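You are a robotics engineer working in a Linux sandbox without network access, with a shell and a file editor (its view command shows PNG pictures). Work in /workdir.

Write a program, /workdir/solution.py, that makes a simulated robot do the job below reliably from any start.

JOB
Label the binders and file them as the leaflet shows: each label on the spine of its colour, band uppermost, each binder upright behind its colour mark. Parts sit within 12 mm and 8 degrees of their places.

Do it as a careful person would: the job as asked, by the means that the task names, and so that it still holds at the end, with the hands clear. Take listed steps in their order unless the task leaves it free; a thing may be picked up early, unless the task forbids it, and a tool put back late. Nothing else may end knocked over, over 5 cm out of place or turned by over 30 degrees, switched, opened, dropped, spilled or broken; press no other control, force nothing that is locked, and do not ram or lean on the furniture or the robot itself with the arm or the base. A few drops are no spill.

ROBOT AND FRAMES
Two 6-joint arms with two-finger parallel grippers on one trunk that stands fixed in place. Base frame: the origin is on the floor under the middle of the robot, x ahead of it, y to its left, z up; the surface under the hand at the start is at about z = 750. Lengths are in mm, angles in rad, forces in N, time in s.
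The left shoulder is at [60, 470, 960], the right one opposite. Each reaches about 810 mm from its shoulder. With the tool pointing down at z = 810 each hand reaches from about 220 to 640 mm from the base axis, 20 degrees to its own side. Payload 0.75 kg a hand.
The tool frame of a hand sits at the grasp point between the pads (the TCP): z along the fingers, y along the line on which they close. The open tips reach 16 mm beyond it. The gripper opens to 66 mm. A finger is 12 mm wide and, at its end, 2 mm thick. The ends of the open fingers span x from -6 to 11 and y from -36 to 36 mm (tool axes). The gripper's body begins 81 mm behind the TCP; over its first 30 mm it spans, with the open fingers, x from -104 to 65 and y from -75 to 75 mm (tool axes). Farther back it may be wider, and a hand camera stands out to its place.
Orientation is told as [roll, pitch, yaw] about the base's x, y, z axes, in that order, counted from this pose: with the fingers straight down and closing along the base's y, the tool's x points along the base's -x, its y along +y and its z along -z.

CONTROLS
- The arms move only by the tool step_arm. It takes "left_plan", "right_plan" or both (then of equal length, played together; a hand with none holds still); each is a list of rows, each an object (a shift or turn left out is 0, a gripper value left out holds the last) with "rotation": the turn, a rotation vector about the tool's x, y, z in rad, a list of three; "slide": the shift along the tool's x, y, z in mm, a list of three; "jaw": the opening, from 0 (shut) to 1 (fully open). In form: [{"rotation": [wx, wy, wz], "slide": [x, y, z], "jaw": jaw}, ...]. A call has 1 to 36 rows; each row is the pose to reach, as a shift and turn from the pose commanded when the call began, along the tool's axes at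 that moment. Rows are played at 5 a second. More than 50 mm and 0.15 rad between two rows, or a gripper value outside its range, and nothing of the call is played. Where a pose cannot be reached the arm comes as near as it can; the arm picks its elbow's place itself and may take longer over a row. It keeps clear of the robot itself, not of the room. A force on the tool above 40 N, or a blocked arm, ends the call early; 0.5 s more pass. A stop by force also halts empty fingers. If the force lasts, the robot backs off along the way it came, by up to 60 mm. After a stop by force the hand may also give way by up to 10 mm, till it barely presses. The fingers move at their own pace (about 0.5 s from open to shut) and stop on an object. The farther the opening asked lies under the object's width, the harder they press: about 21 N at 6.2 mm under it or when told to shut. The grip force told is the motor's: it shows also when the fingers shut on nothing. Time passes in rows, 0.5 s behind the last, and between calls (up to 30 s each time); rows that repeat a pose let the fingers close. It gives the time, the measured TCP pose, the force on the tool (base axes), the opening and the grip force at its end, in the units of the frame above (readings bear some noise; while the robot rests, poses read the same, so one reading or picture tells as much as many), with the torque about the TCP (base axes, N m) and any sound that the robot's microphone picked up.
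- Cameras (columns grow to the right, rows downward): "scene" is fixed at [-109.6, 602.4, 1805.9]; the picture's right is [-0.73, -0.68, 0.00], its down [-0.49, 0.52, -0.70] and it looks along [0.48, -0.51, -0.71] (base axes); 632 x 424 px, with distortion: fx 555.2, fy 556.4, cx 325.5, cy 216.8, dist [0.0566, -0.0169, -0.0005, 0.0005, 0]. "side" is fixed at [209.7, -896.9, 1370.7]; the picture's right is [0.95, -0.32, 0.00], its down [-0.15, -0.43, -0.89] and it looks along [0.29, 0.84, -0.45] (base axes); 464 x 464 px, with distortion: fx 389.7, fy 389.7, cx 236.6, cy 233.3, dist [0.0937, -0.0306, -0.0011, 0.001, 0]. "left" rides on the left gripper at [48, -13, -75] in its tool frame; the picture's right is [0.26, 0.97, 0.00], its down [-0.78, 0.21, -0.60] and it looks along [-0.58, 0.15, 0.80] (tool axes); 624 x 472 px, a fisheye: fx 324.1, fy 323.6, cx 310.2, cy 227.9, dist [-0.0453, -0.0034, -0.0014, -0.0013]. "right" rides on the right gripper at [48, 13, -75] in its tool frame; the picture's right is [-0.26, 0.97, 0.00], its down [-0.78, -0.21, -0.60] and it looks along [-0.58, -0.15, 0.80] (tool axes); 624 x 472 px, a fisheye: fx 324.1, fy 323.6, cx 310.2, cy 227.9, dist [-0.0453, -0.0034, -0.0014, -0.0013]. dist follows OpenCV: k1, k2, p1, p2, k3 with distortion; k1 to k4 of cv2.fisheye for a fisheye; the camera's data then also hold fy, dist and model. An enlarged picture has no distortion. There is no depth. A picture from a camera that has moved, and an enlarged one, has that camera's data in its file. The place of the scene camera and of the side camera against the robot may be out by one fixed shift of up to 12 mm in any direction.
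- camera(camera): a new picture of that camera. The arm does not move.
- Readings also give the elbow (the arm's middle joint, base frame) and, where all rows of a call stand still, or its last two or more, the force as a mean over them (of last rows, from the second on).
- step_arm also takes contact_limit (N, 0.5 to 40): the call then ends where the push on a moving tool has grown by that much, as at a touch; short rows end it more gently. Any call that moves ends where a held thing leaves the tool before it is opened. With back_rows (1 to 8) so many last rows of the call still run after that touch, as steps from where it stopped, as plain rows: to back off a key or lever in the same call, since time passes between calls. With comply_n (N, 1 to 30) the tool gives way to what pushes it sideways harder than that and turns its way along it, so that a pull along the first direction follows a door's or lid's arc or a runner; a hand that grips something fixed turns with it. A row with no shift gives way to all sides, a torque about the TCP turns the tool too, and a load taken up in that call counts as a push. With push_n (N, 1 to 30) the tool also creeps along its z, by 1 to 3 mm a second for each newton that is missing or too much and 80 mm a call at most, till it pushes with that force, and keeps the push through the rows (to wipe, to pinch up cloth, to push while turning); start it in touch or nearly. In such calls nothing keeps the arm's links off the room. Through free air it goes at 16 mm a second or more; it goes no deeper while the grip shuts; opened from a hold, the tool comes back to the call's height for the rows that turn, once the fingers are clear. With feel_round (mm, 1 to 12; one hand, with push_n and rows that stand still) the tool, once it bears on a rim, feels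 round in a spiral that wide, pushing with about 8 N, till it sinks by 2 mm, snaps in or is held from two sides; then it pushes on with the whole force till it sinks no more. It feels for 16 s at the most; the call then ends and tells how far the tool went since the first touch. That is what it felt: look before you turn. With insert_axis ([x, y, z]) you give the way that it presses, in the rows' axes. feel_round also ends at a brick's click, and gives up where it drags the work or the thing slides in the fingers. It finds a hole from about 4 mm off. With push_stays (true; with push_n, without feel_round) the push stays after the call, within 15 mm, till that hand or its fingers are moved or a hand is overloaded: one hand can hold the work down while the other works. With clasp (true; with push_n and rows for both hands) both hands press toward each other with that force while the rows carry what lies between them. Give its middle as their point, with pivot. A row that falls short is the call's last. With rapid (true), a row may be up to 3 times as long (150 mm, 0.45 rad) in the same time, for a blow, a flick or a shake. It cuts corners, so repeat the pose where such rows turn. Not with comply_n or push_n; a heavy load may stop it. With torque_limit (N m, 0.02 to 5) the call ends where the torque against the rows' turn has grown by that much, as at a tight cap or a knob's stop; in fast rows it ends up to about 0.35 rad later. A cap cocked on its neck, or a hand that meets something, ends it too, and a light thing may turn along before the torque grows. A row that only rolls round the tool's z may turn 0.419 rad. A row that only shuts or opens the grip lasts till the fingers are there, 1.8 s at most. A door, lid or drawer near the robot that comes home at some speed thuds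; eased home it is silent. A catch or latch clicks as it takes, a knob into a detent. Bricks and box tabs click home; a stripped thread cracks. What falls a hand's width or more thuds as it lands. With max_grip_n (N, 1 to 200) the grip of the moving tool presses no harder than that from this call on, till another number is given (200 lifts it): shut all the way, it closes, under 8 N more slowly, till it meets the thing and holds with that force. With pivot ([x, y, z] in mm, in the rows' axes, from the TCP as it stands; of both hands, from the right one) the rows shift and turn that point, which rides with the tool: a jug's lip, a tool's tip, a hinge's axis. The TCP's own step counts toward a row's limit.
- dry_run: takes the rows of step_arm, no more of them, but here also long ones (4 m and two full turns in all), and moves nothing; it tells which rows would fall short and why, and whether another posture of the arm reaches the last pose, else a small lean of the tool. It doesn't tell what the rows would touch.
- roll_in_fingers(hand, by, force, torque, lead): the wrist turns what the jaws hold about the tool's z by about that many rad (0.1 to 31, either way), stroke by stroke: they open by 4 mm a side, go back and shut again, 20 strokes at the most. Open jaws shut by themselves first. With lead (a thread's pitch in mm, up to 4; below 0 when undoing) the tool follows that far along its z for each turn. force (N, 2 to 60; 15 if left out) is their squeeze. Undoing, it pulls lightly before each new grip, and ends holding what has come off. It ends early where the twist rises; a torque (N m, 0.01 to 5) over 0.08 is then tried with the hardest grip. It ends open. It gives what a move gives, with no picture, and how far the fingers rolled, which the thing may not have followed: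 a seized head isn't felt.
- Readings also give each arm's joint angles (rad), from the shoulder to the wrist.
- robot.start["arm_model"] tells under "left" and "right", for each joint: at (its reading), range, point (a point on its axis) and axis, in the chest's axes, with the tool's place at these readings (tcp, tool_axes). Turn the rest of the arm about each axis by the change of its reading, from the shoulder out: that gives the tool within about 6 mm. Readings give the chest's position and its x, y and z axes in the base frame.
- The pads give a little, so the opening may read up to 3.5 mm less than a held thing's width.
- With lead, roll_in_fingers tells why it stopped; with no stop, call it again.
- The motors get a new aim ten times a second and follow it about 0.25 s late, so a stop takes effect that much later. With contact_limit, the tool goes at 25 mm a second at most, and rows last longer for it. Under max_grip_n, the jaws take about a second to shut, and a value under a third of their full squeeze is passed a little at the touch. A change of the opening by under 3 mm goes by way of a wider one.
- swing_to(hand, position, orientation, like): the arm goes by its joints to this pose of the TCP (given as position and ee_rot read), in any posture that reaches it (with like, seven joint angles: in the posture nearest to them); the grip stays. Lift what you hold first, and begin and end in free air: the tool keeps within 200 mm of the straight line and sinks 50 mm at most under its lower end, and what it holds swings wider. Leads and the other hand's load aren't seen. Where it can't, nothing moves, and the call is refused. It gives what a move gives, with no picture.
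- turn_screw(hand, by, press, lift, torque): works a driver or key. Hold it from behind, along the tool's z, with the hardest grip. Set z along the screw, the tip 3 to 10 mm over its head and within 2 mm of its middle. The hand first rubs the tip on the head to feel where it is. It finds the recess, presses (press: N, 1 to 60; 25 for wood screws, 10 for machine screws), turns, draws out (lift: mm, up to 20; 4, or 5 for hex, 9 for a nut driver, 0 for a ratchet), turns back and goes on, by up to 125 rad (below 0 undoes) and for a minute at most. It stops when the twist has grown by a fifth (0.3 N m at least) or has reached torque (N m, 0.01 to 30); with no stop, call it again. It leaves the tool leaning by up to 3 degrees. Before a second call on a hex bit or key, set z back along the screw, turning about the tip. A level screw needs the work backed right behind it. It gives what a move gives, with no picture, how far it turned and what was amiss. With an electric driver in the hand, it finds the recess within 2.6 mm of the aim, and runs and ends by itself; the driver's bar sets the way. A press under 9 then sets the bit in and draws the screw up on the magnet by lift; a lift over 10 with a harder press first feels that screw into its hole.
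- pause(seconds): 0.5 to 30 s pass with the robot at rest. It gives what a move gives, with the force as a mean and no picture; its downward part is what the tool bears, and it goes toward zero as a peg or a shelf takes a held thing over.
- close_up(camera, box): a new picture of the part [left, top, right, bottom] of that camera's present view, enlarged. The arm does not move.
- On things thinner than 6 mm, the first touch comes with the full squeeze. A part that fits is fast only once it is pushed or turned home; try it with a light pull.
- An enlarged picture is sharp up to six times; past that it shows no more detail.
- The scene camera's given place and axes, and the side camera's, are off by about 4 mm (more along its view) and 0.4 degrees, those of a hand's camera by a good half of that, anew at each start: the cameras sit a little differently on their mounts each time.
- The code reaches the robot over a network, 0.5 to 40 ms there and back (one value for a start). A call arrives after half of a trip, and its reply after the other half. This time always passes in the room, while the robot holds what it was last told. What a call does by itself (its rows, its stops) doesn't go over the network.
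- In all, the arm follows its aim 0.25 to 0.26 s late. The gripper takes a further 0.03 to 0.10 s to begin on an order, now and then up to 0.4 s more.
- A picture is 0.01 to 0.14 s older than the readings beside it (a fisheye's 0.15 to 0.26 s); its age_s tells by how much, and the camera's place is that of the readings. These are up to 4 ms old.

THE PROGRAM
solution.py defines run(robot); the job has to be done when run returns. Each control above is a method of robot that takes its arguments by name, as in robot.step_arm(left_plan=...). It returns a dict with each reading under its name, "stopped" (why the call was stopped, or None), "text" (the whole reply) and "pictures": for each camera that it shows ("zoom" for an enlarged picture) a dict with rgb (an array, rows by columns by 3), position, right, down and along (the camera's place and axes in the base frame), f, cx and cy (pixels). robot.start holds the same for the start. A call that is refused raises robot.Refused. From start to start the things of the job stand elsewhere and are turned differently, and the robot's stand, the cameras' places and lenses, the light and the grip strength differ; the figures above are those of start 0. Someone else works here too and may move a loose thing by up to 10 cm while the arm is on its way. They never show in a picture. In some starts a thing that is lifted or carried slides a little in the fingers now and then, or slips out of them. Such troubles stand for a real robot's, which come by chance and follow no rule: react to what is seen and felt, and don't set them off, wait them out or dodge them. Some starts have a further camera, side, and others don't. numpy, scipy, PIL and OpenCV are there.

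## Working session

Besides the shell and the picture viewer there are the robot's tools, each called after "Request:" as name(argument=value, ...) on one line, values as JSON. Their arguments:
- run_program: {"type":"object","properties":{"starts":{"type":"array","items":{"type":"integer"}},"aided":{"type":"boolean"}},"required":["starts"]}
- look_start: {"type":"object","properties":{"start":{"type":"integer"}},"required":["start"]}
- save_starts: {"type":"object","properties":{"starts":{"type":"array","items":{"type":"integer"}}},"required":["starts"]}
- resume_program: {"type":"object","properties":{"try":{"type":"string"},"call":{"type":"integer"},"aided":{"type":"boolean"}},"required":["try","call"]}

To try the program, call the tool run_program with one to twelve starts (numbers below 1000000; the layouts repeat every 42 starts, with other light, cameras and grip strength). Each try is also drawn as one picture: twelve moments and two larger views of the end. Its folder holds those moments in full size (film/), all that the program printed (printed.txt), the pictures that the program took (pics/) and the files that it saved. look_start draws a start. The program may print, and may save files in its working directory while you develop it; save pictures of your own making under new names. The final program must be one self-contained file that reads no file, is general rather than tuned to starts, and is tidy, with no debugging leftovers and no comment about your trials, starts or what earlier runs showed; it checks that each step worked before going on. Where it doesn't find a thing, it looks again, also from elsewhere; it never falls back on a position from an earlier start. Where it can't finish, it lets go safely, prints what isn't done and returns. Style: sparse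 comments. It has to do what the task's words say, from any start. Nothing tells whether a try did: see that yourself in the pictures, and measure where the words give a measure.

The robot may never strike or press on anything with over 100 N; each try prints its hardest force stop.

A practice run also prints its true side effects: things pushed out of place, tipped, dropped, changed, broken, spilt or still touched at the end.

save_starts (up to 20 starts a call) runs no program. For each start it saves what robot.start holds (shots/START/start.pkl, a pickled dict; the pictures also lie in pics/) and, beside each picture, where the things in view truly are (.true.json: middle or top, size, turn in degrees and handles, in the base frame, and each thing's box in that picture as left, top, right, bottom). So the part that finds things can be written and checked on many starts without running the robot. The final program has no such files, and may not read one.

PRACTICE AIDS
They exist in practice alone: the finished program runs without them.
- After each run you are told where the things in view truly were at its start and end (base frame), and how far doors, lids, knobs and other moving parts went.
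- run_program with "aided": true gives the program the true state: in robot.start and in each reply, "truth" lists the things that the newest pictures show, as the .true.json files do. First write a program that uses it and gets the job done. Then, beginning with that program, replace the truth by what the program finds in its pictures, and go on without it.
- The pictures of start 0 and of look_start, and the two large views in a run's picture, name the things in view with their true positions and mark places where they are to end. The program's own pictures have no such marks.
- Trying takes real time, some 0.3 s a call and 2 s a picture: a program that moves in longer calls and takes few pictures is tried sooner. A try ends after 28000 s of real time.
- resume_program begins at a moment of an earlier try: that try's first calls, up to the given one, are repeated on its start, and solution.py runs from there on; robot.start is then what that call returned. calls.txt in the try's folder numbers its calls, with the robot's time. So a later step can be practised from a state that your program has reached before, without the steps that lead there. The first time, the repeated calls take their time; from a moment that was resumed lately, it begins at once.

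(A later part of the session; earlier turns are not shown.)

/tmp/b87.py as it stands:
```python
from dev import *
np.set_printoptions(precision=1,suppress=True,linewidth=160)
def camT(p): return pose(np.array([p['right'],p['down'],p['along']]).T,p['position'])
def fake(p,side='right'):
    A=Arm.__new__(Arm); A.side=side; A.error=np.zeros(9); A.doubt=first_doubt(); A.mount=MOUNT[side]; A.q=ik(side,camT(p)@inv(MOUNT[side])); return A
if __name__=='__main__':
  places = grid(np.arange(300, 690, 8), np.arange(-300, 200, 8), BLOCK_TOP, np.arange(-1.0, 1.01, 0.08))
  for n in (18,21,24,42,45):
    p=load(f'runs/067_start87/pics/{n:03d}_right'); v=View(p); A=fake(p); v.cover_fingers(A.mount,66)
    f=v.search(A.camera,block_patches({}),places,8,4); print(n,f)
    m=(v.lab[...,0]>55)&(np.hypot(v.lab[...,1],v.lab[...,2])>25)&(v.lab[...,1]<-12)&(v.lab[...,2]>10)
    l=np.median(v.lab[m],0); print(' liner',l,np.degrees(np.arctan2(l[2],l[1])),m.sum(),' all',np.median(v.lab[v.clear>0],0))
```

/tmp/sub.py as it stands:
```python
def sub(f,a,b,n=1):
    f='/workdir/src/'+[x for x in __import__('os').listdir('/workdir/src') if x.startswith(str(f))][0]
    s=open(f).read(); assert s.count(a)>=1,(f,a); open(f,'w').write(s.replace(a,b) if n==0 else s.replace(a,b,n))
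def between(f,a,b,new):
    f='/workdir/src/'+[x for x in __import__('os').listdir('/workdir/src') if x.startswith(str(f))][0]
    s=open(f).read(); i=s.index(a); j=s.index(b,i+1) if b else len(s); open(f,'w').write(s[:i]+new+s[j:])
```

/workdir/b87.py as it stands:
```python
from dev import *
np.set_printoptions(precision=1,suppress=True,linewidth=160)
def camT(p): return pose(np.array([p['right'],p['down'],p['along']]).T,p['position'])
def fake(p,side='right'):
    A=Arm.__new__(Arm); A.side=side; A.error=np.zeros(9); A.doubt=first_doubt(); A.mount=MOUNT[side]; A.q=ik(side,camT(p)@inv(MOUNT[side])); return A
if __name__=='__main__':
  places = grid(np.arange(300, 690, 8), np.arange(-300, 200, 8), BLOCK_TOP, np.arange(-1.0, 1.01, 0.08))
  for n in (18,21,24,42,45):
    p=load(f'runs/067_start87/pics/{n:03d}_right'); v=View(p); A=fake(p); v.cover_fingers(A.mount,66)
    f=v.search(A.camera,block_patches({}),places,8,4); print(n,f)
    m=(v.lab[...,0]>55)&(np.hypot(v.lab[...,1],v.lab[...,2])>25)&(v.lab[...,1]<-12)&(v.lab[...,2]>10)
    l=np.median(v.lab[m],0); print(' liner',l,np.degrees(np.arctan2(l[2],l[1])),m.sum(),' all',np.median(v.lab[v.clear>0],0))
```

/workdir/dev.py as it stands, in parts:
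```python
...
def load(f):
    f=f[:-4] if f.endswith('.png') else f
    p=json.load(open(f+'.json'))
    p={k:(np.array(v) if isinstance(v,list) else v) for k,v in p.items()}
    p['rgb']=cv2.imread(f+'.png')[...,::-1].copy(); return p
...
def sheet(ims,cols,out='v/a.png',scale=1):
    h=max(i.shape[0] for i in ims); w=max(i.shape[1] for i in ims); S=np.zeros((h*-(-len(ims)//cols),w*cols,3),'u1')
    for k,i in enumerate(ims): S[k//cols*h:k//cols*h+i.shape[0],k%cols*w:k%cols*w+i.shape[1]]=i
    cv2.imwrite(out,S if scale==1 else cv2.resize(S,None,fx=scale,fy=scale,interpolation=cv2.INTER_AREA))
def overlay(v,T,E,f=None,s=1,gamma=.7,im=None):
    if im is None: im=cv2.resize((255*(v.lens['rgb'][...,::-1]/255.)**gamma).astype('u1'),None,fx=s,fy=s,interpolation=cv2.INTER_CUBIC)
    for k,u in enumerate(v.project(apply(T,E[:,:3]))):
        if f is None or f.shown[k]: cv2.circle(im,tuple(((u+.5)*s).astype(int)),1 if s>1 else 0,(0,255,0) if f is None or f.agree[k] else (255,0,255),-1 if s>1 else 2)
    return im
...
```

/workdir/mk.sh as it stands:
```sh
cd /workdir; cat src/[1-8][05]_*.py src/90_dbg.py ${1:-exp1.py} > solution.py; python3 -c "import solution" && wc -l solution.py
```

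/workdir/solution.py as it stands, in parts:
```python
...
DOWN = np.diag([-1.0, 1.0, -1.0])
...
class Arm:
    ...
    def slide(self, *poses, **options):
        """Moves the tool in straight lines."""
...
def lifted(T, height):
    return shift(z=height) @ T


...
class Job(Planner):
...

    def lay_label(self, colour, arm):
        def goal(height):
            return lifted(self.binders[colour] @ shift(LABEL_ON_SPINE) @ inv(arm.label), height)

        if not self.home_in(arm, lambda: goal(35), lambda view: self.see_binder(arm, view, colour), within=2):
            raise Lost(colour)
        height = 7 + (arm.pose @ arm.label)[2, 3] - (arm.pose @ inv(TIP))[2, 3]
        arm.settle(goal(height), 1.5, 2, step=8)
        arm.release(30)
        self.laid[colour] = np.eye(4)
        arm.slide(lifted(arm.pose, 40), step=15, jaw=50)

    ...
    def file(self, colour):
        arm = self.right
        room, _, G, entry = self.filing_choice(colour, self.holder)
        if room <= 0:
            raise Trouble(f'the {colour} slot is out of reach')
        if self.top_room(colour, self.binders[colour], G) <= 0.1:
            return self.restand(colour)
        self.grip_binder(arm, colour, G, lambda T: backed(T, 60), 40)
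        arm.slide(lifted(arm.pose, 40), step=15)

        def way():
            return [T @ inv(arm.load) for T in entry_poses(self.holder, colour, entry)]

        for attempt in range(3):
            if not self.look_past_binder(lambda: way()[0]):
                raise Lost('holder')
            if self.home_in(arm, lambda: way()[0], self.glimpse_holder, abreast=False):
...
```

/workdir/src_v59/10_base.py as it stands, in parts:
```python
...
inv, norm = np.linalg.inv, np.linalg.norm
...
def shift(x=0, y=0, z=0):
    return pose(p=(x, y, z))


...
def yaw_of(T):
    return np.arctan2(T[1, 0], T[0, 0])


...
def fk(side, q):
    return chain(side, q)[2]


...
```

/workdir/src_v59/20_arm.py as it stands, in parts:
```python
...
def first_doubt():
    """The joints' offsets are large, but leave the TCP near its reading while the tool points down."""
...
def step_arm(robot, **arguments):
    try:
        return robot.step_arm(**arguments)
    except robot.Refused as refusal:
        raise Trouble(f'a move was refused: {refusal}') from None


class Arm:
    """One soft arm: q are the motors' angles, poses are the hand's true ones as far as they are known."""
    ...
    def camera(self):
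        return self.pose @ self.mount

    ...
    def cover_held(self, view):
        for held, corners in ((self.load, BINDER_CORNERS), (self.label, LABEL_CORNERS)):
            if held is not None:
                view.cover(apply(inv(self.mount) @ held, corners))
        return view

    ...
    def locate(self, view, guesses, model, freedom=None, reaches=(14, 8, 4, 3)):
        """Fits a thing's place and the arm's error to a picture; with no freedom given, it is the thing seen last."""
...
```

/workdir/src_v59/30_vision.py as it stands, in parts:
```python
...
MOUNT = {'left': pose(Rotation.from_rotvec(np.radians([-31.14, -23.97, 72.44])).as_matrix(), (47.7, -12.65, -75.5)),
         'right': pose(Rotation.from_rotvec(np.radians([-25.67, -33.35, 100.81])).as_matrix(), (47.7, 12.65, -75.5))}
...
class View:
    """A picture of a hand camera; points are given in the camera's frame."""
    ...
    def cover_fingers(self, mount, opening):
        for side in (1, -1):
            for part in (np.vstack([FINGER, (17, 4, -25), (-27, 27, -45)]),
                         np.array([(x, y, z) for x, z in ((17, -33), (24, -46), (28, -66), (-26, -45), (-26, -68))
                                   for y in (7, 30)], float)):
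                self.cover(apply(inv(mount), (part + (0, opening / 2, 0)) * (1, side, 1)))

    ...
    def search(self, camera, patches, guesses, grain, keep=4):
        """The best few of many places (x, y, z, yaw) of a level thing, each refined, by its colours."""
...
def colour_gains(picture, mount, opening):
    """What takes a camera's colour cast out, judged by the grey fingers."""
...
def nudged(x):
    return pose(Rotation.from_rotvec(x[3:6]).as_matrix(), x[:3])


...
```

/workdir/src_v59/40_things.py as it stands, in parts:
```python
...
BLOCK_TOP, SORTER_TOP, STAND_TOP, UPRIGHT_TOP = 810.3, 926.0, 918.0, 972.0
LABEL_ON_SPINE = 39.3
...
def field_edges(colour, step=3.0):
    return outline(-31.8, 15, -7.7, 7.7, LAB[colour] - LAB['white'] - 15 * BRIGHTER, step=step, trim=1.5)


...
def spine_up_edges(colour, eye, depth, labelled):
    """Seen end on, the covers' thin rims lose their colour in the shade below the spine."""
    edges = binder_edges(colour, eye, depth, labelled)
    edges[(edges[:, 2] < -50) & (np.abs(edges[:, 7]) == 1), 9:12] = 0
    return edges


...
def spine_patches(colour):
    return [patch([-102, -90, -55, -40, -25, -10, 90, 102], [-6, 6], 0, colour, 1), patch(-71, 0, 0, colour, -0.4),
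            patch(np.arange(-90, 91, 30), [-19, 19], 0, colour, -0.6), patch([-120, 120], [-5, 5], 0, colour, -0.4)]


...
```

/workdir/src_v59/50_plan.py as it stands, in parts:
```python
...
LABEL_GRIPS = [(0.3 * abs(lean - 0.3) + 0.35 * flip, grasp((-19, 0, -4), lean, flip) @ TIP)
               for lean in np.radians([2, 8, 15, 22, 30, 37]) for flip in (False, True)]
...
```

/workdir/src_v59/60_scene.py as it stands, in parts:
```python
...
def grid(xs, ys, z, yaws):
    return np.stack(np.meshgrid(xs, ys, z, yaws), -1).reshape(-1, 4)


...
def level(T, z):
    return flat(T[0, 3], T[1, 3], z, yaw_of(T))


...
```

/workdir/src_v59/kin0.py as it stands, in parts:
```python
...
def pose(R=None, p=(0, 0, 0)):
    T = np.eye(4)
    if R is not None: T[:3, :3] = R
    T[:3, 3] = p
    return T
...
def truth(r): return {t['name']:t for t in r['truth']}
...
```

```bash
cd /workdir; cat src/30_vision.py
```

```text
# ------------------------------------------------------------------- vision

MOUNT = {'left': pose(Rotation.from_rotvec(np.radians([-31.14, -23.97, 72.44])).as_matrix(), (47.7, -12.65, -75.5)),
         'right': pose(Rotation.from_rotvec(np.radians([-25.67, -33.35, 100.81])).as_matrix(), (47.7, 12.65, -75.5))}
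TINTS = {'red': (40, 40, 26), 'orange': (54, 45, 57), 'yellow': (70, 55, 98), 'green': (48, 33, 153),
         'blue': (40, 46, 285), 'purple': (37, 44, 304), 'liner': (82, 38, 115)}
LAB = {name: np.array([light, chroma * np.cos(np.radians(hue)), chroma * np.sin(np.radians(hue))])
       for name, (light, chroma, hue) in TINTS.items()}
LAB['white'] = np.array([88.0, 0, 0])
BRIGHTER = X
FINGER_TINT = np.array([-0.087, 0.008, 0.08])
FINGER = np.array([(8.2, 0, 15.3), (-0.7, 0, 15.3), (-27.4, 8.5, -45), (8.2, 5.6, 15.3), (16.6, 21.7, -25)])


def sample(image, pixels):
    shape, n = pixels.shape[:-1], pixels.size // 2
    padded = np.zeros((-(-n // 1000) * 1000, 2), 'f4')
    padded[:n] = pixels.reshape(-1, 2)
    values = cv2.remap(image, padded.reshape(-1, 1000, 2), None, cv2.INTER_LINEAR)
    return values.reshape(len(padded), -1)[:n].reshape(shape + image.shape[2:])


def edge(a, b, outward, change, step=4.0, facing=(0, 0, 0)):
    """Samples of a line: place, direction, outward side, colour change outward, side that it is seen from.

    No change stands for any change in brightness; one without brightness, for the fading of the opposite hue."""
    a, b = np.array(a, float), np.array(b, float)
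    n = max(1, round(norm(b - a) / step))
    places = a + (np.arange(n)[:, None] + 0.5) / n * (b - a)
    return np.c_[places, np.tile(np.r_[(b - a) / norm(b - a), outward, change / (norm(change) or 1), facing], (n, 1))]


def moved(T, edges):
    out = edges.copy()
    out[:, :3] = apply(T, edges[:, :3])
    for k in (3, 6, 12):
        out[:, k:k + 3] = edges[:, k:k + 3] @ T[:3, :3].T
    return out


def patch(xs, ys, zs, kind=None, weight=0):
    """Points at which a kind of colour is expected or, with a negative weight, not expected."""
    points = np.stack(np.meshgrid(xs, ys, zs), -1).reshape(-1, 3).astype(float)
    return points, kind, weight


def box(T, low, high):
    low, high = np.array(low, float), np.array(high, float)
    return T @ shift(*(low + high) / 2), (high - low) / 2


def pierce(start, way, half):
    """Where rays enter a box about the origin (infinite where they miss it), and along which axis."""
    near, far = (-np.copysign(half, way) - start) / way, (np.copysign(half, way) - start) / way
    depth = near.max(-1)
    return np.where(np.maximum(depth, 0) < far.min(-1), depth, np.inf), near.argmax(-1)


def free_depth(eye, ways, boxes):
    depths = [pierce(apply(inv(T), eye), ways @ T[:3, :3] + 1e-9, half)[0] for T, half in boxes]
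    return np.min(depths + [np.full(len(ways), np.inf)], 0)


def hidden(eye, points, boxes):
    return free_depth(eye, points - eye, boxes) < 1


class View:
    """A picture of a hand camera; points are given in the camera's frame."""

    def __init__(self, picture, gains=1.0):
        self.lens = picture
        rgb = np.minimum(picture['rgb'] / 255 * gains, 1).astype('f4')
        self.lab = cv2.GaussianBlur(cv2.cvtColor(rgb, cv2.COLOR_RGB2Lab), (0, 0), 0.7)
        self.clear = np.zeros(self.lab.shape[:2], 'u1')
        cv2.circle(self.clear, (int(picture['cx']), int(picture['cy'])), 305, 1, -1)
        self.clear[:4] = self.clear[-4:] = self.clear[:, :4] = self.clear[:, -4:] = 0

    def project(self, points):
        x, y, z = np.moveaxis(points, -1, 0)
        r = np.hypot(x, y) + 1e-9
        angle, k = np.minimum(np.arctan2(r, z), 1.4), self.lens['dist']
        a2 = angle * angle
        scale = angle * (1 + a2 * (k[0] + a2 * (k[1] + a2 * (k[2] + a2 * k[3])))) / r
        return np.stack([self.lens['f'] * x * scale + self.lens['cx'], self.lens['fy'] * y * scale + self.lens['cy']], -1)

    def rays(self, pixels):
        angles = np.linspace(0, 1.4, 200)
        radii = (self.project(np.c_[np.sin(angles), 0 * angles, np.cos(angles)])[:, 0] - self.lens['cx']) / self.lens['f']
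        off = (pixels - (self.lens['cx'], self.lens['cy'])) / (self.lens['f'], self.lens['fy']) + 1e-9
        angle = np.interp(norm(off, axis=1), radii, angles)
        return np.c_[off * (np.sin(angle) / norm(off, axis=1))[:, None], np.cos(angle)]

    def cover(self, corners):
        """Leaves out what lies behind a convex body."""
        i, j = np.triu_indices(len(corners), 1)
        pixels = self.project(np.linspace(corners[i], corners[j], 9).reshape(-1, 3))
        hull = cv2.convexHull(pixels.round().astype('i4'))
        cv2.fillConvexPoly(self.clear, hull, 0)
        cv2.polylines(self.clear, [hull], True, 0, 9)

    def cover_fingers(self, mount, opening):
        for side in (1, -1):
            for part in (np.vstack([FINGER, (17, 4, -25), (-27, 27, -45)]),
                         np.array([(x, y, z) for x, z in ((17, -33), (24, -46), (28, -66), (-26, -45), (-26, -68))
                                   for y in (7, 30)], float)):
                self.cover(apply(inv(mount), (part + (0, opening / 2, 0)) * (1, side, 1)))

    def likeness(self, kind):
        light, a, b = np.moveaxis(self.lab, -1, 0)
        chroma = np.hypot(a, b)
        if kind in ('dark', 'white'):
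            light = light / np.percentile(light[self.clear > 0], 75)
            return np.clip((0.68 - light if kind == 'dark' else light - 0.9) / 0.2, 0, 1) * np.clip((18 - chroma) / 6, 0, 1)
        off = wrap(np.arctan2(b, a) - np.radians(TINTS[kind][2]))
        width = np.radians({'blue': 13, 'purple': 13, 'liner': 16, 'green': 28}.get(kind, 20))
        return np.clip((chroma - 11) / 9, 0, 1) * np.exp(-(off / width) ** 4)

    def tint(self, colour, T, patches):
        """How well the first of the patches shows a colour."""
        return sample(self.likeness(colour), self.project(apply(T, patches[0][0]))).mean()

    def search(self, camera, patches, guesses, grain, keep=4):
        """The best few of many places (x, y, z, yaw) of a level thing, each refined, by its colours."""
        distance = np.median(norm(guesses[:, :3] - camera[:3, 3], axis=1))
        signs = {kind: ((2 * self.likeness(kind) - 1) * self.clear).astype('f4') for _, kind, _ in patches}
        random = np.random.default_rng(0)

        def score(places, blur):
            maps = {k: cv2.GaussianBlur(m, (0, 0), max(0.6, blur * self.lens['f'] / distance)) for k, m in signs.items()}
            T = np.tile(np.eye(4, dtype='f4'), (len(places), 1, 1))
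            T[:, :3, :3], T[:, :3, 3] = rot(2, places[:, 3]), places[:, :3]
            T = inv(camera).astype('f4') @ T
            return sum(weight * sample(maps[kind], self.project(apply(T, points).astype('f4'))).mean(1)
                       for points, kind, weight in patches)

        scores, best = np.concatenate([score(part, grain / 3) for part in np.array_split(guesses, len(guesses) // 8000 + 1)]), []
        for _ in range(keep):
            best.append(guesses[np.argmax(scores)])
            near = norm(guesses[:, :2] - best[-1][:2], axis=1) < 2.1 * grain
            scores[near & (np.abs(wrap(guesses[:, 3] - best[-1][3])) < 0.5)] = -9
        best = np.array(best)
        for spread in grain * 0.6 ** np.arange(1, 6):
            tries = best[:, None] + random.normal(size=(keep, 150, 4)) * spread * [1, 1, 0.6, 0.01]
            tries[:, 0] = best
            scores = score(tries.reshape(-1, 4), spread / 3).reshape(keep, -1)
            best = tries[np.arange(keep), scores.argmax(1)]
        return best[np.argsort(-scores.max(1))]

    def shows(self, T, edges):
        points = apply(T, edges[:, :3])
        return (sample(self.clear, self.project(points)) > 0) & (((edges[:, 12:] @ T[:3, :3].T) * points).sum(1) <= 0)

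    def trace(self, T, edges, reach):
        """Where each edge sample shows: pixels, normals, which are in view and which were found."""
        points = apply(T, edges[:, :3])
        pixels = self.project(points)
        along, outward = (self.project(points + 0.2 * edges[:, k:k + 3] @ T[:3, :3].T) - pixels for k in (3, 6))
        normals = along[:, ::-1] * (-1, 1) / (norm(along, axis=1)[:, None] + 1e-9)
        normals *= np.sign((normals * outward).sum(1))[:, None]
        steps = np.arange(-reach - 1.5, reach + 1.6, 0.5)
        lines = pixels[:, None] + steps[:, None] * normals[:, None]
        colours = sample(self.lab, lines)
        change = colours[:, 4:] - colours[:, :-4]
        match = np.where(edges[:, None, 9:12].any(2), (change * edges[:, None, 9:12]).sum(2), np.abs(change[..., 0]))
        fading = (edges[:, 9] == 0) & edges[:, 10:12].any(1)
        hues = (colours[fading] @ (0, 1, 1j)) * -(edges[fading, None, 9:12] @ (0, 1, -1j))
        strength = np.maximum(hues.real - 0.8 * np.abs(hues.imag), 0)
        match[fading] = strength[:, :-4] - strength[:, 4:]
        match *= np.clip(1.6 * match / (norm(change, axis=2) + 1e-6), 0, 1) * sample(self.clear, lines[:, 2:-2])
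        steps = steps[2:-2]
        peak = np.argmax((np.sqrt(np.maximum(match, 0)) * np.exp(-0.5 * (steps / reach) ** 2))[:, 1:-1], 1) + 1
        early, before, top, after, late = (match[np.arange(len(peak)), np.clip(peak + k, 0, len(steps) - 1)]
                                           for k in (-6, -1, 0, 1, 6))
        offset = steps[peak] + 0.25 * np.clip((before - after) / np.minimum(before - 2 * top + after, -1e-6), -2, 2)
        shown = self.shows(T, edges)
        return pixels + offset[:, None] * normals, normals, shown, shown & (top > 2.5) & (top > 2 * np.minimum(early, late))

    def fit(self, edges, place, spread, reaches=(14, 8, 4, 3)):
        """Fits the numbers x, of covariance spread about 0, for which place(x) lays the edges on the picture."""
        x, prior = np.zeros(len(spread)), inv(spread)
        nudges = np.diag(np.sqrt(np.diag(spread))) * 1e-3
        for reach in reaches:
            targets, normals, shown, found = self.trace(place(x), edges, reach)

            def misses(values):
                return ((targets - self.project(apply(place(values), edges[:, :3]))) * normals).sum(1)

            for width in (reach / 1.5, reach / 3, reach / 4):
                miss = misses(x)
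                slope = np.stack([(miss - misses(x + n)) / n.sum() for n in nudges], 1)
                weights = found / (1 + (miss / width) ** 2) ** 2 / 6
                information = slope.T @ (slope * weights[:, None]) + prior
                x = x + np.linalg.solve(information, slope.T @ (weights * miss) - prior @ x)
        agree = found & (np.abs(misses(x)) < 1.3)
        return Fit(x, inv(information), shown, found, agree)


class Fit:
    def __init__(self, x, spread, shown, found, agree):
        self.x, self.spread, self.shown, self.found, self.agree = x, spread, shown, found, agree
        self.count = int(agree.sum())
        self.share = self.count / max(1, shown.sum())


def colour_gains(picture, mount, opening):
    """What takes a camera's colour cast out, judged by the grey fingers."""
    view = View(picture)
    whole = view.clear.copy()
    view.cover_fingers(mount, opening)
    logs = np.log(picture['rgb'][cv2.erode(whole - view.clear, np.ones((21, 21))) > 0] + 1.0)
    return np.exp(np.clip(FINGER_TINT - np.median(logs - logs.mean(1, keepdims=True), 0), -0.16, 0.16))


def nudged(x):
    return pose(Rotation.from_rotvec(x[3:6]).as_matrix(), x[:3])


def finger_edges(opening):
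    front, back, root, outer, flank = FINGER + (0, opening / 2, 0)
    return np.vstack([edge(a * mirror, b * mirror, np.multiply(out, mirror), BRIGHTER, step)
                      for mirror in ((1, 1, 1), (1, -1, 1))
                      for a, b, out, step in ((front, back, Z, 0.7), (back, root, -X, 3), (outer, flank, X, 1.5))])
```

```bash
cd /workdir; cat > s2.py <<'E'
from b87 import *
d='runs/070_start208/pics/'
p0=load(d+'000_right'); g=colour_gains(p0,MOUNT['right'],66); print(g*100)
ims=[]
p=load(d+'706_left'); A=fake(p,'left'); v=View(p,colour_gains(load(d+'000_left'),MOUNT['left'],66)); v.cover_fingers(A.mount,44)
places=grid(np.arange(200,340,6),np.arange(-200,60,8),STAND_TOP,np.radians(np.arange(-110,-50,4)))
f=v.search(A.camera,spine_patches('orange'),places,8,4); print('left',f[:,:3],np.degrees(f[:,3]))
for n in (722,725):
    p=load(d+f'{n}_right'); v=View(p,g); A=fake(p); v.cover_fingers(A.mount,17)
    A.label=inv(LABEL_GRIPS[8][1]); A.colour='orange'
    best=None
    for c,G in LABEL_GRIPS[::2]:
        fit=v.fit(field_edges('orange',2),lambda x: inv(A.mount)@inv(G)@nudged(x),np.diag(np.square([4,1.5,4,.04,.15,.05])),(24,12,6,3))
        if best is None or fit.count>best[0]: best=(fit.count,fit.share,inv(G)@nudged(fit.x))
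    A.label=best[2]; A.load=None; A.cover_held(v); L=A.pose@A.label
    print(n,'label',best[:2],L[:3,3],np.degrees(yaw_of(L)),'tool',A.pose[:3,3],A.pose[:3,2]*100)
    res=[]
    T0=level(L@shift(-LABEL_ON_SPINE),STAND_TOP)
    for x in (-24,-12,0,12,24):
      for y in (-27,-18,-9,0,9,18,27):
        fit=A.locate(v,[T0@shift(x,y)],lambda T,eye:(spine_up_edges('orange',eye,168,False),[]),(10,10,.7,.03,.004,.04))
        if fit is None: continue
        Lf=A.fk(A.q,fit.x[:9])@A.label
        across=fit.agree[np.abs(fit.edges[:,3])<.5].sum()
        res.append((fit.count*fit.share,fit,(inv(fit.place@shift(LABEL_ON_SPINE))@Lf)[:3,3],across))
    res.sort(key=lambda r:-r[0]); seen=[]
    for m,fit,off,across in res:
        if any(norm(off-o)<3 for o in seen): continue
        seen.append(off); print('  ',fit.count,round(fit.share,2),across,round(fit.strain),off)
        if len(seen)<4: ims.append(overlay(v,inv(A.fk(A.q,fit.x[:9])@A.mount)@fit.place,fit.edges,fit))
        if len(seen)>6: break
sheet(ims,3)
E
python3 s2.py
```

```text
[103.5  99.4  97.2]
left [[ 241.8 -106.9  901.2]
 [ 245.6  -77.5  916. ]
 [ 247.6 -195.3  910.1]
 [ 237.7 -146.9  911.8]] [-99.2 -98.9 -63.  -96.8]
722 label (29, np.float64(1.0)) [ 236.  -139.9  952.7] -95.76303920211447 tool [ 237.  -116.7  960.6] [-11.6 -46.7 -87.7]
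   58 1.0 28 1 [-5.4  7.9 35.1]
   58 0.98 28 1 [-7.8  9.1 37.9]
   49 0.83 16 1 [-23.4   8.7  36.5]
   48 0.83 21 1 [19.2  7.2 33.7]
   47 0.82 19 1 [ 8.5  7.6 34.6]
   33 0.56 21 1 [-4.9 13.2 34.6]
   26 0.43 10 0 [-26.1  15.   35.2]
725 label (29, np.float64(1.0)) [ 219.8 -142.9  950.2] -96.32012118525205 tool [ 221.1 -119.7  958.4] [-12.6 -45.5 -88.2]
   56 1.0 29 0 [ 0.1 -5.3 31.9]
   46 0.82 15 0 [-23.9  -5.1  32.1]
   45 0.82 22 0 [23.9 -5.4 31.8]
   45 0.8 17 0 [-12.1  -5.2  32. ]
   44 0.8 20 0 [12.  -5.2 32.1]
   3 0.05 2 0 [-13.    9.4  32. ]
   2 0.04 2 0 [ 1.   8.4 32.3]
```

View /workdir/v/a.png

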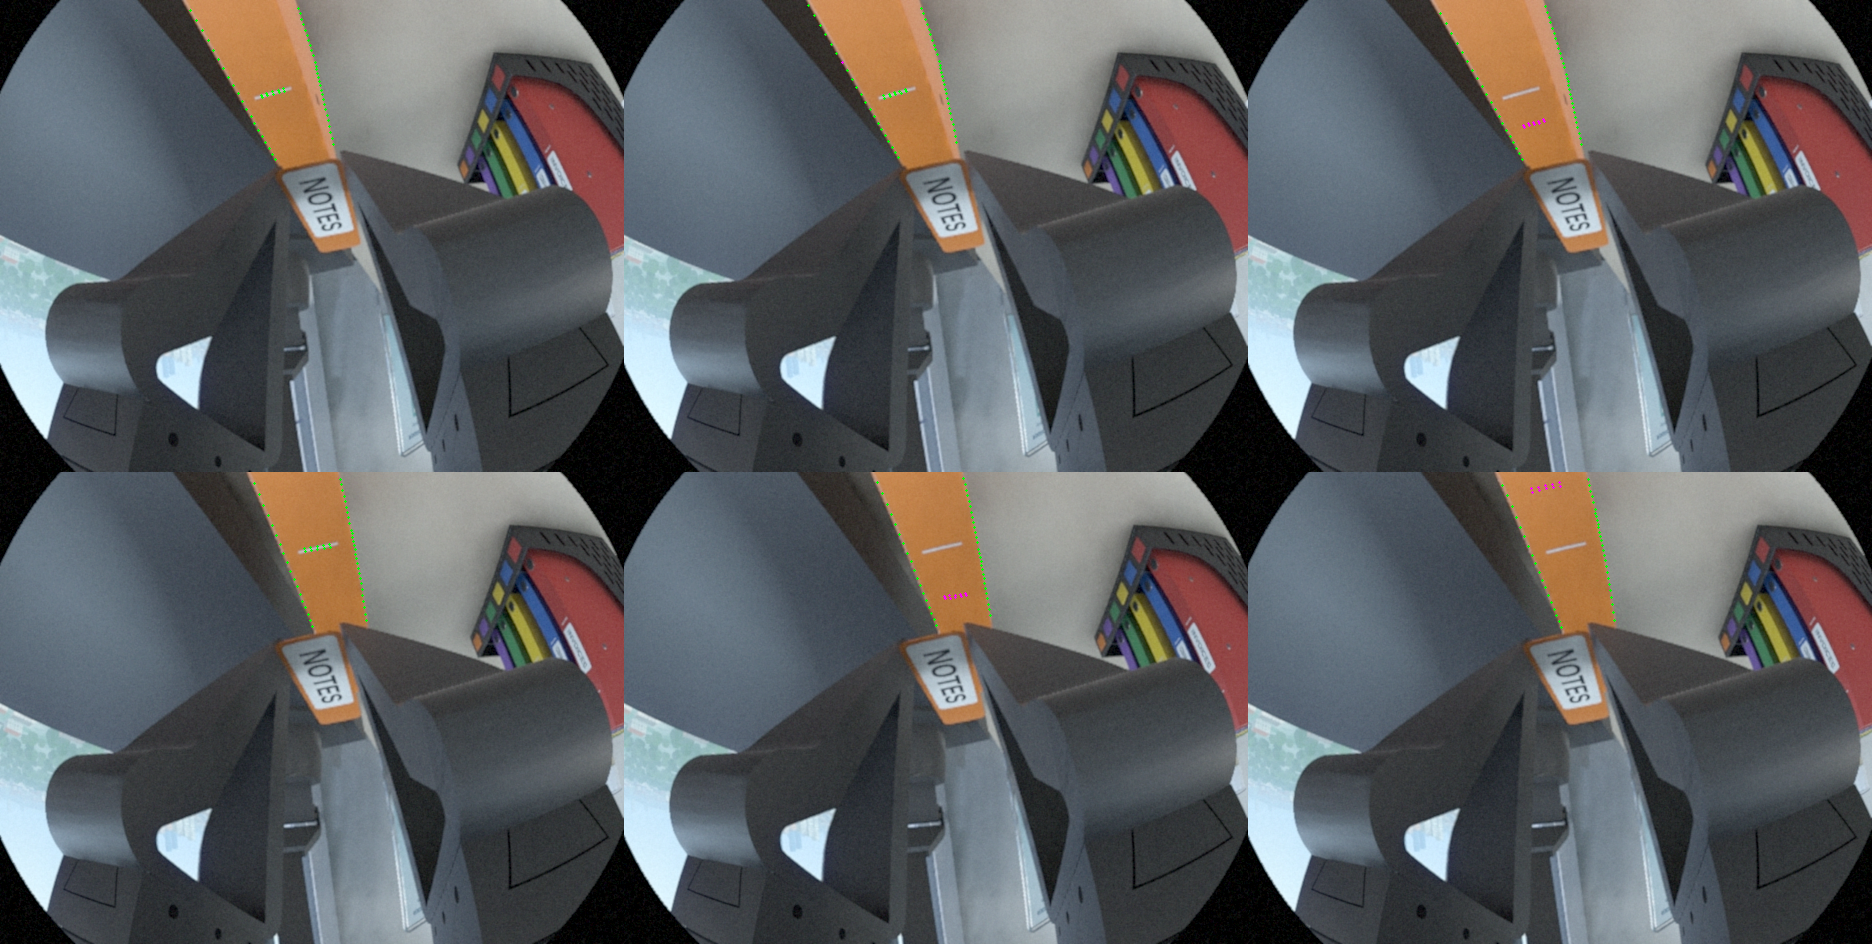

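```bash
cd /workdir; cat > exp2.py <<'E'
def run(robot):
    np.set_printoptions(precision=1,suppress=True)
    print(robot.start['text'])
    def look(tag):
        r=robot.camera(camera='right'); T=truth(r)
        r=robot.camera(camera='scene'); T.update(truth(r))
        print(tag,[(n,t['centre'],t['yaw'],t['tilt']) for n,t in T.items() if 'orange' in n])
    look('a')
    A=Arm.__new__(Arm); A.robot=robot; A.side='right'; A.error=np.zeros(9); A.doubt=first_doubt(); A.bias=np.zeros(6); A.mount=MOUNT['right']; A.load=A.label=A.colour=None
    r=robot.step_arm(right_plan=[{'jaw':30/66}]*2); print(r['text'])
    look('b')
E
bash mk.sh exp2.py; grep -n "PLATFORM\b" src/*.py | head -4
```

```text
2628 solution.py
src/50_plan.py:15:PLATFORM = box(np.eye(4), (-300, -650, 776), (180, 650, 833))
src/60_scene.py:126:        return self.blockers((without,)) + holder_cores(self.holder) + [PLATFORM, block]
```

Request:
resume_program(try="070_start208", call=674, aided=true)

```text
start 208: the program ran to its end; ended at 908 s after 5 calls; force stops 0; side effects: none; picture: runs/071_start208/film.png
truly, at the start (base frame, mm): binder holder middle [495.0, -388.0, 845.0], turned -99.0 degrees; red binder middle [522.0, 294.0, 842.0], turned -92.0 degrees; red spine label middle [526.0, 64.0, 810.0], turned -71.0 degrees; blue binder middle [525.0, 426.0, 842.0], turned -92.0 degrees; blue spine label middle [560.0, -39.0, 810.0], turned -71.0 degrees; yellow binder middle [519.0, 206.0, 842.0], turned -92.0 degrees; yellow spine label middle [514.0, 98.0, 810.0], turned -71.0 degrees; green binder middle [524.0, 382.0, 842.0], turned -92.0 degrees; green spine label middle [572.0, -73.0, 810.0], turned -71.0 degrees; purple binder middle [520.0, 250.0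, 842.0], turned -92.0 degrees; purple spine label middle [537.0, 30.0, 810.0], turned -71.0 degrees; orange binder middle [523.0, 338.0, 842.0], turned -92.0 degrees; orange spine label middle [549.0, -4.0, 810.0], turned -71.0 degrees; label block middle [567.0, 21.0, 780.0], turned -71.0 degrees; slotted sorter middle [522.0, 316.0, 775.0], turned -92.0 degrees
truly, at the end (base frame, mm): binder holder middle [495.0, -388.0, 845.0], turned -99.0 degrees; red binder middle [509.0, -296.0, 867.0], turned -99.0 degrees; red spine label middle [426.0, -283.0, 906.0], turned -99.0 degrees; blue binder middle [508.0, -333.0, 867.0], turned -99.0 degrees; blue spine label middle [425.0, -318.0, 905.0], turned -99.0 degrees; yellow binder middle [497.0, -368.0, 867.0], turned -99.0 degrees; yellow spine label middle [414.0, -354.0, 906.0], turned -99.0 degrees; green binder middle [493.0, -407.0, 867.0], turned -99.0 degrees; green spine label middle [409.0, -393.0, 905.0], turned -99.0 degrees; purple binder middle [489.0, -441.0, 867.0], turned -99.0 degrees; purple spine label middle [406.0, -427.0, 903.0], turned -99.0 degrees; orange binder middle [239.0, -106.0, 834.0], turned 174.0 degrees; orange spine label middle [233.0, -143.0, 919.0], turned 174.0 degrees; label block middle [567.0, 21.0, 780.0], turned -71.0 degrees
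t: 906.6
left_position: [325.7, 430.5, 1168.6]
left_ee_rot: [0.031, -0.157, -0.023]
left_wrist_force: [1.3, -0.6, 0.4]
left_moment: [-0.01, -0.04, -0.05]
left_opening: 44.3
left_finger_force: 0.0
left_joint angles: [0.19, -0.337, 0.0, 1.557, -0.059, 1.772, 0.154]
left_elbow: [18.3, 478.0, 1263.0]
right_position: [229.3, -119.7, 937.5]
right_ee_rot: [-0.094, -0.477, -1.643]
right_wrist_force: [3.2, 7.3, 0.1]
right_moment: [-0.08, 0.02, -0.02]
right_opening: 17.6
right_finger_force: 5.9
right_joint angles: [1.154, 0.485, 0.0, 1.367, -0.066, 1.77, 2.82]
right_elbow: [138.2, -294.1, 1197.0]
right joints allow a turn about the tool's z of: [0.175, -5.76]
chest position: [-0.1, -0.0, 959.9]
chest axes: [[1.0, 0.0, 0.0], [0.0, 1.0, 0.0], [0.0, 0.0, 1.0]]
a [('orange binder', [236.0, -106.0, 834.0], 174.0, 90), ('orange spine label', [231.0, -143.0, 927.0], 174.0, 0)]
t: 907.8
left_position: [325.7, 430.5, 1168.6]
left_ee_rot: [0.031, -0.157, -0.023]
left_wrist_force: [2.1, -0.2, 0.3]
left_mean force: [1.34, -0.33, 0.57]
left_moment: [-0.03, -0.08, -0.09]
left_opening: 44.3
left_finger_force: 0.0
left_joint angles: [0.19, -0.337, 0.0, 1.557, -0.059, 1.772, 0.154]
left_elbow: [18.3, 478.0, 1263.0]
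right_position: [229.6, -119.6, 937.4]
right_ee_rot: [-0.093, -0.475, -1.642]
right_wrist_force: [4.3, 7.8, -0.8]
right_mean force: [3.24, 7.96, 0.33]
right_moment: [-0.11, 0.06, -0.06]
right_opening: 29.7
right_finger_force: 0.1
right_joint angles: [1.154, 0.485, 0.0, 1.367, -0.068, 1.768, 2.82]
right_elbow: [138.0, -294.0, 1198.1]
right joints allow a turn about the tool's z of: [0.175, -5.76]
chest position: [-0.1, -0.0, 959.9]
chest axes: [[1.0, 0.0, 0.0], [0.0, 1.0, 0.0], [0.0, 0.0, 1.0]]
b [('orange binder', [239.0, -106.0, 834.0], 174.0, 90), ('orange spine label', [233.0, -143.0, 919.0], 174.0, 2)]
```

```bash
cd /workdir; ls -la --time-style=full-iso runs/071_start208 runs/071_start208/pics | head -30; cat > s1.py <<'E'
from dev import *
fs=sorted(glob.glob('runs/071_start208/pics/*.png'))[-4:]
print(fs); sheet([cv2.imread(f) for f in fs],2)
E
python3 s1.py; python3 strip.py
```

```text
runs/071_start208:
total 1584
drwxr-xr-x   4 agent agent    4096 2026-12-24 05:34:01.841952797 +0000 .
drwxr-xr-x 147 agent agent    4096 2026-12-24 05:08:06.221878429 +0000 ..
-rw-r--r--   1 agent agent   13655 1970-01-01 00:00:00.000000000 +0000 calls.txt
-rw-r--r--   1 agent agent       0 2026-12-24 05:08:07.129878472 +0000 dbg.txt
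drwxr-xr-x   2 agent agent    4096 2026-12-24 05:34:01.833952797 +0000 film
-rw-r--r--   1 agent agent 1446107 1970-01-01 00:00:00.000000000 +0000 film.png
drwxr-xr-x   2 agent agent    4096 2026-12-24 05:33:03.413351758 +0000 pics
-rw-r--r--   1 agent agent    1822 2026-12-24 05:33:03.417950004 +0000 printed.txt
-rw-r--r--   1 agent agent  132931 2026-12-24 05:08:06.226558839 +0000 solution.py

runs/071_start208/pics:
total 1568
drwxr-xr-x 2 agent agent   4096 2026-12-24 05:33:03.413351758 +0000 .
drwxr-xr-x 4 agent agent   4096 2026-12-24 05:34:01.841952797 +0000 ..
-rw-r--r-- 1 agent agent    278 1970-01-01 00:00:00.000000000 +0000 731_right.json
-rw-r--r-- 1 agent agent 431335 1970-01-01 00:00:00.000000000 +0000 731_right.png
-rw-r--r-- 1 agent agent    276 1970-01-01 00:00:00.000000000 +0000 732_scene.json
-rw-r--r-- 1 agent agent 352329 1970-01-01 00:00:00.000000000 +0000 732_scene.png
-rw-r--r-- 1 agent agent    278 1970-01-01 00:00:00.000000000 +0000 734_right.json
-rw-r--r-- 1 agent agent 430435 1970-01-01 00:00:00.000000000 +0000 734_right.png
-rw-r--r-- 1 agent agent    276 1970-01-01 00:00:00.000000000 +0000 735_scene.json
-rw-r--r-- 1 agent agent 352280 1970-01-01 00:00:00.000000000 +0000 735_scene.png
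['runs/071_start208/pics/731_right.png', 'runs/071_start208/pics/732_scene.png', 'runs/071_start208/pics/734_right.png', 'runs/071_start208/pics/735_scene.png']
unused local model T
unused local model T
unused local model T
undefined set()
2513 lines; over 130: 0 ; semicolons []
```

View /workdir/v/a.png

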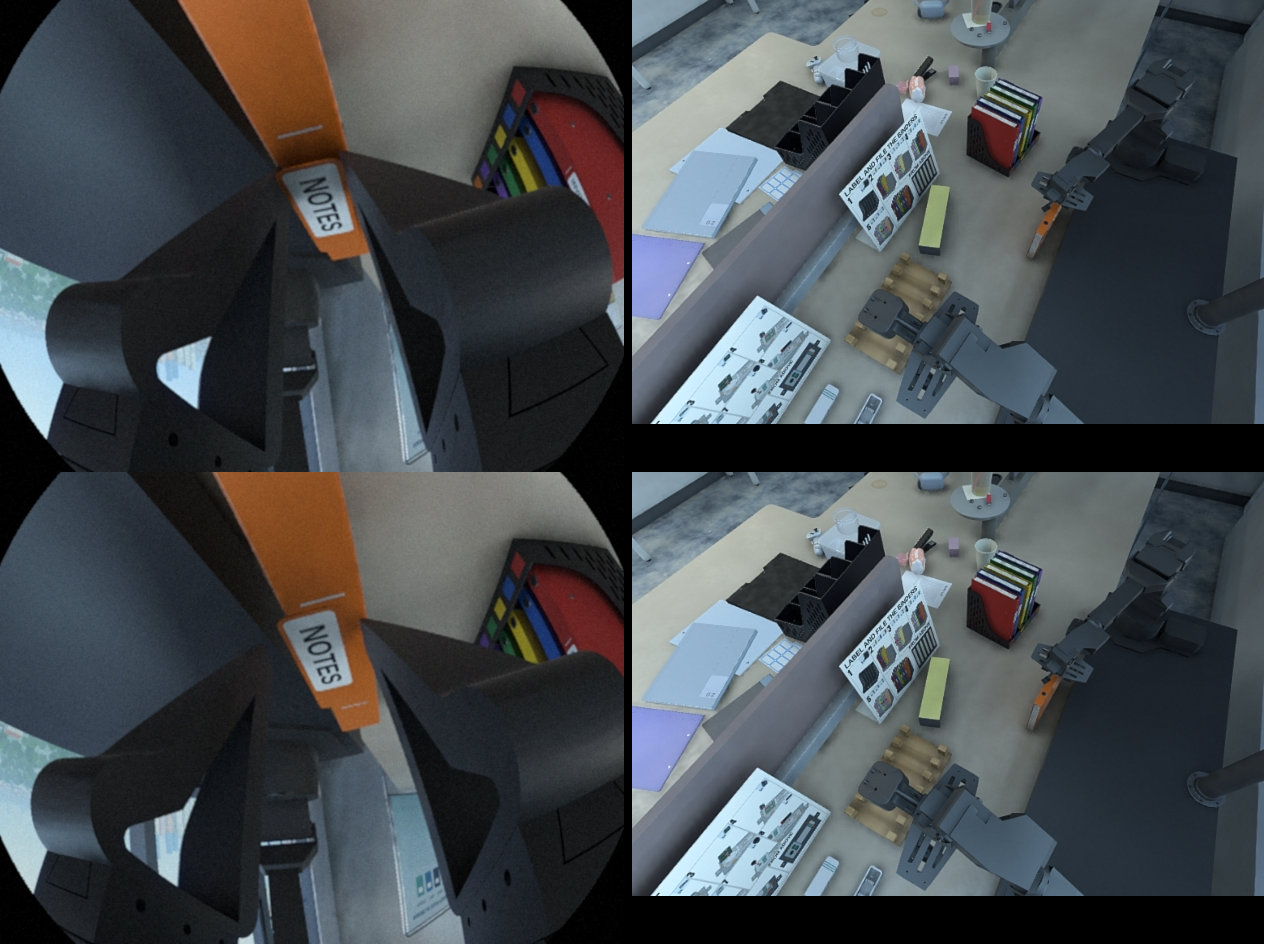

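```bash
cd /workdir; for d in runs/06[6-9]* runs/070*; do echo $d $(stat -c %y $d/solution.py | cut -c12-19) $(stat -c %y $d/printed.txt | cut -c12-19) $(wc -l < $d/calls.txt); done; nproc; uptime; grep -n "^TIP" src/*.py
cat > exp2.py <<'E'
def run(robot):
    def look(tag):
        r=robot.camera(camera='right'); T=truth(r)
        print(tag,[(n,t['centre'],t['yaw'],t['tilt']) for n,t in T.items() if 'orange' in n])
    R=Rotation.from_euler('xyz',robot.start['right_ee_rot']).as_matrix()@DOWN
    up=R.T@Z
    r=robot.step_arm(right_plan=[{'slide':(up*k).tolist()} for k in (6,12,15,15)]); print(r['right_position'])
    look('a')
    r=robot.step_arm(right_plan=[{'jaw':30/66}]*2); print(r['right_position'])
    r=robot.step_arm(right_plan=[{'slide':(up*k).tolist()} for k in (13,26,40)]); print(r['right_position'])
    look('b')
E
bash mk.sh exp2.py
```

```text
runs/066_start81 03:20:44 03:21:37 101
runs/067_start123 03:24:48 03:54:31 751
runs/067_start40 03:25:32 03:56:52 796
runs/067_start41 03:24:48 03:54:51 722
runs/067_start85 03:24:48 03:56:48 775
runs/067_start86 03:25:39 03:57:07 781
runs/067_start87 03:24:48 03:27:00 64
runs/070_start129 04:17:45 05:02:04 1007
runs/070_start206 04:18:27 04:49:46 767
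runs/070_start208 04:18:29 04:58:20 962
runs/070_start218 04:17:45 04:50:31 820
runs/070_start233 04:17:47 04:48:05 737
runs/070_start237 04:17:41 04:48:53 740
2
 05:35:16 up 20:51,  0 users,  load average: 0.02, 0.02, 0.00
src/50_plan.py:162:TIP = shift(-3.7, 0, -15.3)
src/50_plan.py:304:TIPPING_GRIPS = {(rim, sense): rim_grips(rim, [-45 * sense], sense * np.array([20, 35, 50]), lambda lean: 28)
2628 solution.py
```

Request:
resume_program(try="070_start208", call=674, aided=true)

```text
start 208: the program ran to its end; ended at 910 s after 5 calls; force stops 0; side effects: none; picture: runs/072_start208/film.png
truly, at the start (base frame, mm): binder holder middle [495.0, -388.0, 845.0], turned -99.0 degrees; red binder middle [522.0, 294.0, 842.0], turned -92.0 degrees; red spine label middle [526.0, 64.0, 810.0], turned -71.0 degrees; blue binder middle [525.0, 426.0, 842.0], turned -92.0 degrees; blue spine label middle [560.0, -39.0, 810.0], turned -71.0 degrees; yellow binder middle [519.0, 206.0, 842.0], turned -92.0 degrees; yellow spine label middle [514.0, 98.0, 810.0], turned -71.0 degrees; green binder middle [524.0, 382.0, 842.0], turned -92.0 degrees; green spine label middle [572.0, -73.0, 810.0], turned -71.0 degrees; purple binder middle [520.0, 250.0, 842.0], turned -92.0 degrees; purple spine label middle [537.0, 30.0, 810.0], turned -71.0 degrees; orange binder middle [523.0, 338.0, 842.0], turned -92.0 degrees; orange spine label middle [549.0, -4.0, 810.0], turned -71.0 degrees; label block middle [567.0, 21.0, 780.0], turned -71.0 degrees; slotted sorter middle [522.0, 316.0, 775.0], turned -92.0 degrees
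truly, at the end (base frame, mm): binder holder middle [495.0, -388.0, 845.0], turned -99.0 degrees; red binder middle [509.0, -296.0, 867.0], turned -99.0 degrees; red spine label middle [426.0, -283.0, 906.0], turned -99.0 degrees; blue binder middle [508.0, -333.0, 867.0], turned -99.0 degrees; blue spine label middle [425.0, -318.0, 905.0], turned -99.0 degrees; yellow binder middle [497.0, -368.0, 867.0], turned -99.0 degrees; yellow spine label middle [414.0, -354.0, 906.0], turned -99.0 degrees; green binder middle [493.0, -407.0, 867.0], turned -99.0 degrees; green spine label middle [409.0, -393.0, 905.0], turned -99.0 degrees; purple binder middle [489.0, -441.0, 867.0], turned -99.0 degrees; purple spine label middle [406.0, -427.0, 903.0], turned -99.0 degrees; orange binder middle [236.0, -106.0, 834.0], turned 174.0 degrees; orange spine label middle [230.0, -147.0, 918.0], turned 173.0 degrees; label block middle [567.0, 21.0, 780.0], turned -71.0 degrees
[228.0, -123.0, 948.5]
a [('orange binder', [236.0, -106.0, 834.0], 174.0, 90), ('orange spine label', [230.0, -147.0, 938.0], 173.0, 0)]
[228.6, -123.0, 949.0]
[228.8, -122.9, 987.9]
b [('orange binder', [236.0, -106.0, 834.0], 174.0, 90), ('orange spine label', [230.0, -147.0, 918.0], 173.0, 0)]
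```

```bash
cd /workdir; cat > /tmp/e.py <<'E'
exec(open('/tmp/sub.py').read())
sub(80,"height = 7 + (arm.pose @ arm.label)[2, 3]","height = 12 + (arm.pose @ arm.label)[2, 3]")
sub(80,"arm.slide(lifted(arm.pose, 40), step=15, jaw=50)","arm.slide(lifted(arm.pose, 40), step=15)")
sub(80,"""    def lay_label(self, colour, arm):
""","""    def lay_label(self, colour, arm):
        \"\"\"Lets a label go just over the spine; a fingertip that touched would drag the binder over as it opens.\"\"\"
""")
E
python3 /tmp/e.py; python3 strip.py; grep -n "def lay_label" -A14 solution.py; rm -rf src_v60; cp -r src src_v60
python3 - <<'E'
import glob,os,collections,time
R=collections.defaultdict(list)
for d in glob.glob('/workdir/runs/*_start*'):
    try: R[os.path.basename(d)[:3]].append((os.stat(d+'/solution.py').st_mtime,os.stat(d+'/printed.txt').st_mtime))
    except: pass
for k in sorted(R):
    v=sorted(R[k])
    if len(v)>=7: print(k,len(v),[(round((a-v[0][0])/60),round((b-v[0][0])/60)) for a,b in v])
E
```

```text
unused local model T
unused local model T
unused local model T
undefined set()
2514 lines; over 130: 0 ; semicolons []
2190:    def lay_label(self, colour, arm):
2191-        """Lets a label go just over the spine; a fingertip that touched would drag the binder over as it opens."""
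2192-        def goal(height):
2193-            return lifted(self.binders[colour] @ shift(LABEL_ON_SPINE) @ inv(arm.label), height)
2194-
2195-        if not self.home_in(arm, lambda: goal(35), lambda view: self.see_binder(arm, view, colour), within=2):
2196-            raise Lost(colour)
2197-        height = 12 + (arm.pose @ arm.label)[2, 3] - (arm.pose @ inv(TIP))[2, 3]
2198-        arm.settle(goal(height), 1.5, 2, step=8)
2199-        arm.release(30)
2200-        self.laid[colour] = np.eye(4)
2201-        arm.slide(lifted(arm.pose, 40), step=15)
2202-
2203-    def check_label(self, colour):
2204-        """Where a label that was laid on its spine is now."""
025 8 [(0, 1), (0, 4), (0, 5), (0, 16), (0, 4), (1, 5), (1, 6), (1, 11)]
026 8 [(0, 29), (0, 25), (0, 10), (0, 29), (1, 20), (1, 26), (1, 27), (1, 24)]
029 10 [(0, 6), (0, 2), (0, 3), (0, 3), (1, 6), (1, 7), (1, 3), (1, 3), (2, 4), (2, 4)]
030 7 [(0, 6), (0, 2), (0, 6), (0, 2), (1, 6), (1, 3), (1, 1)]
```

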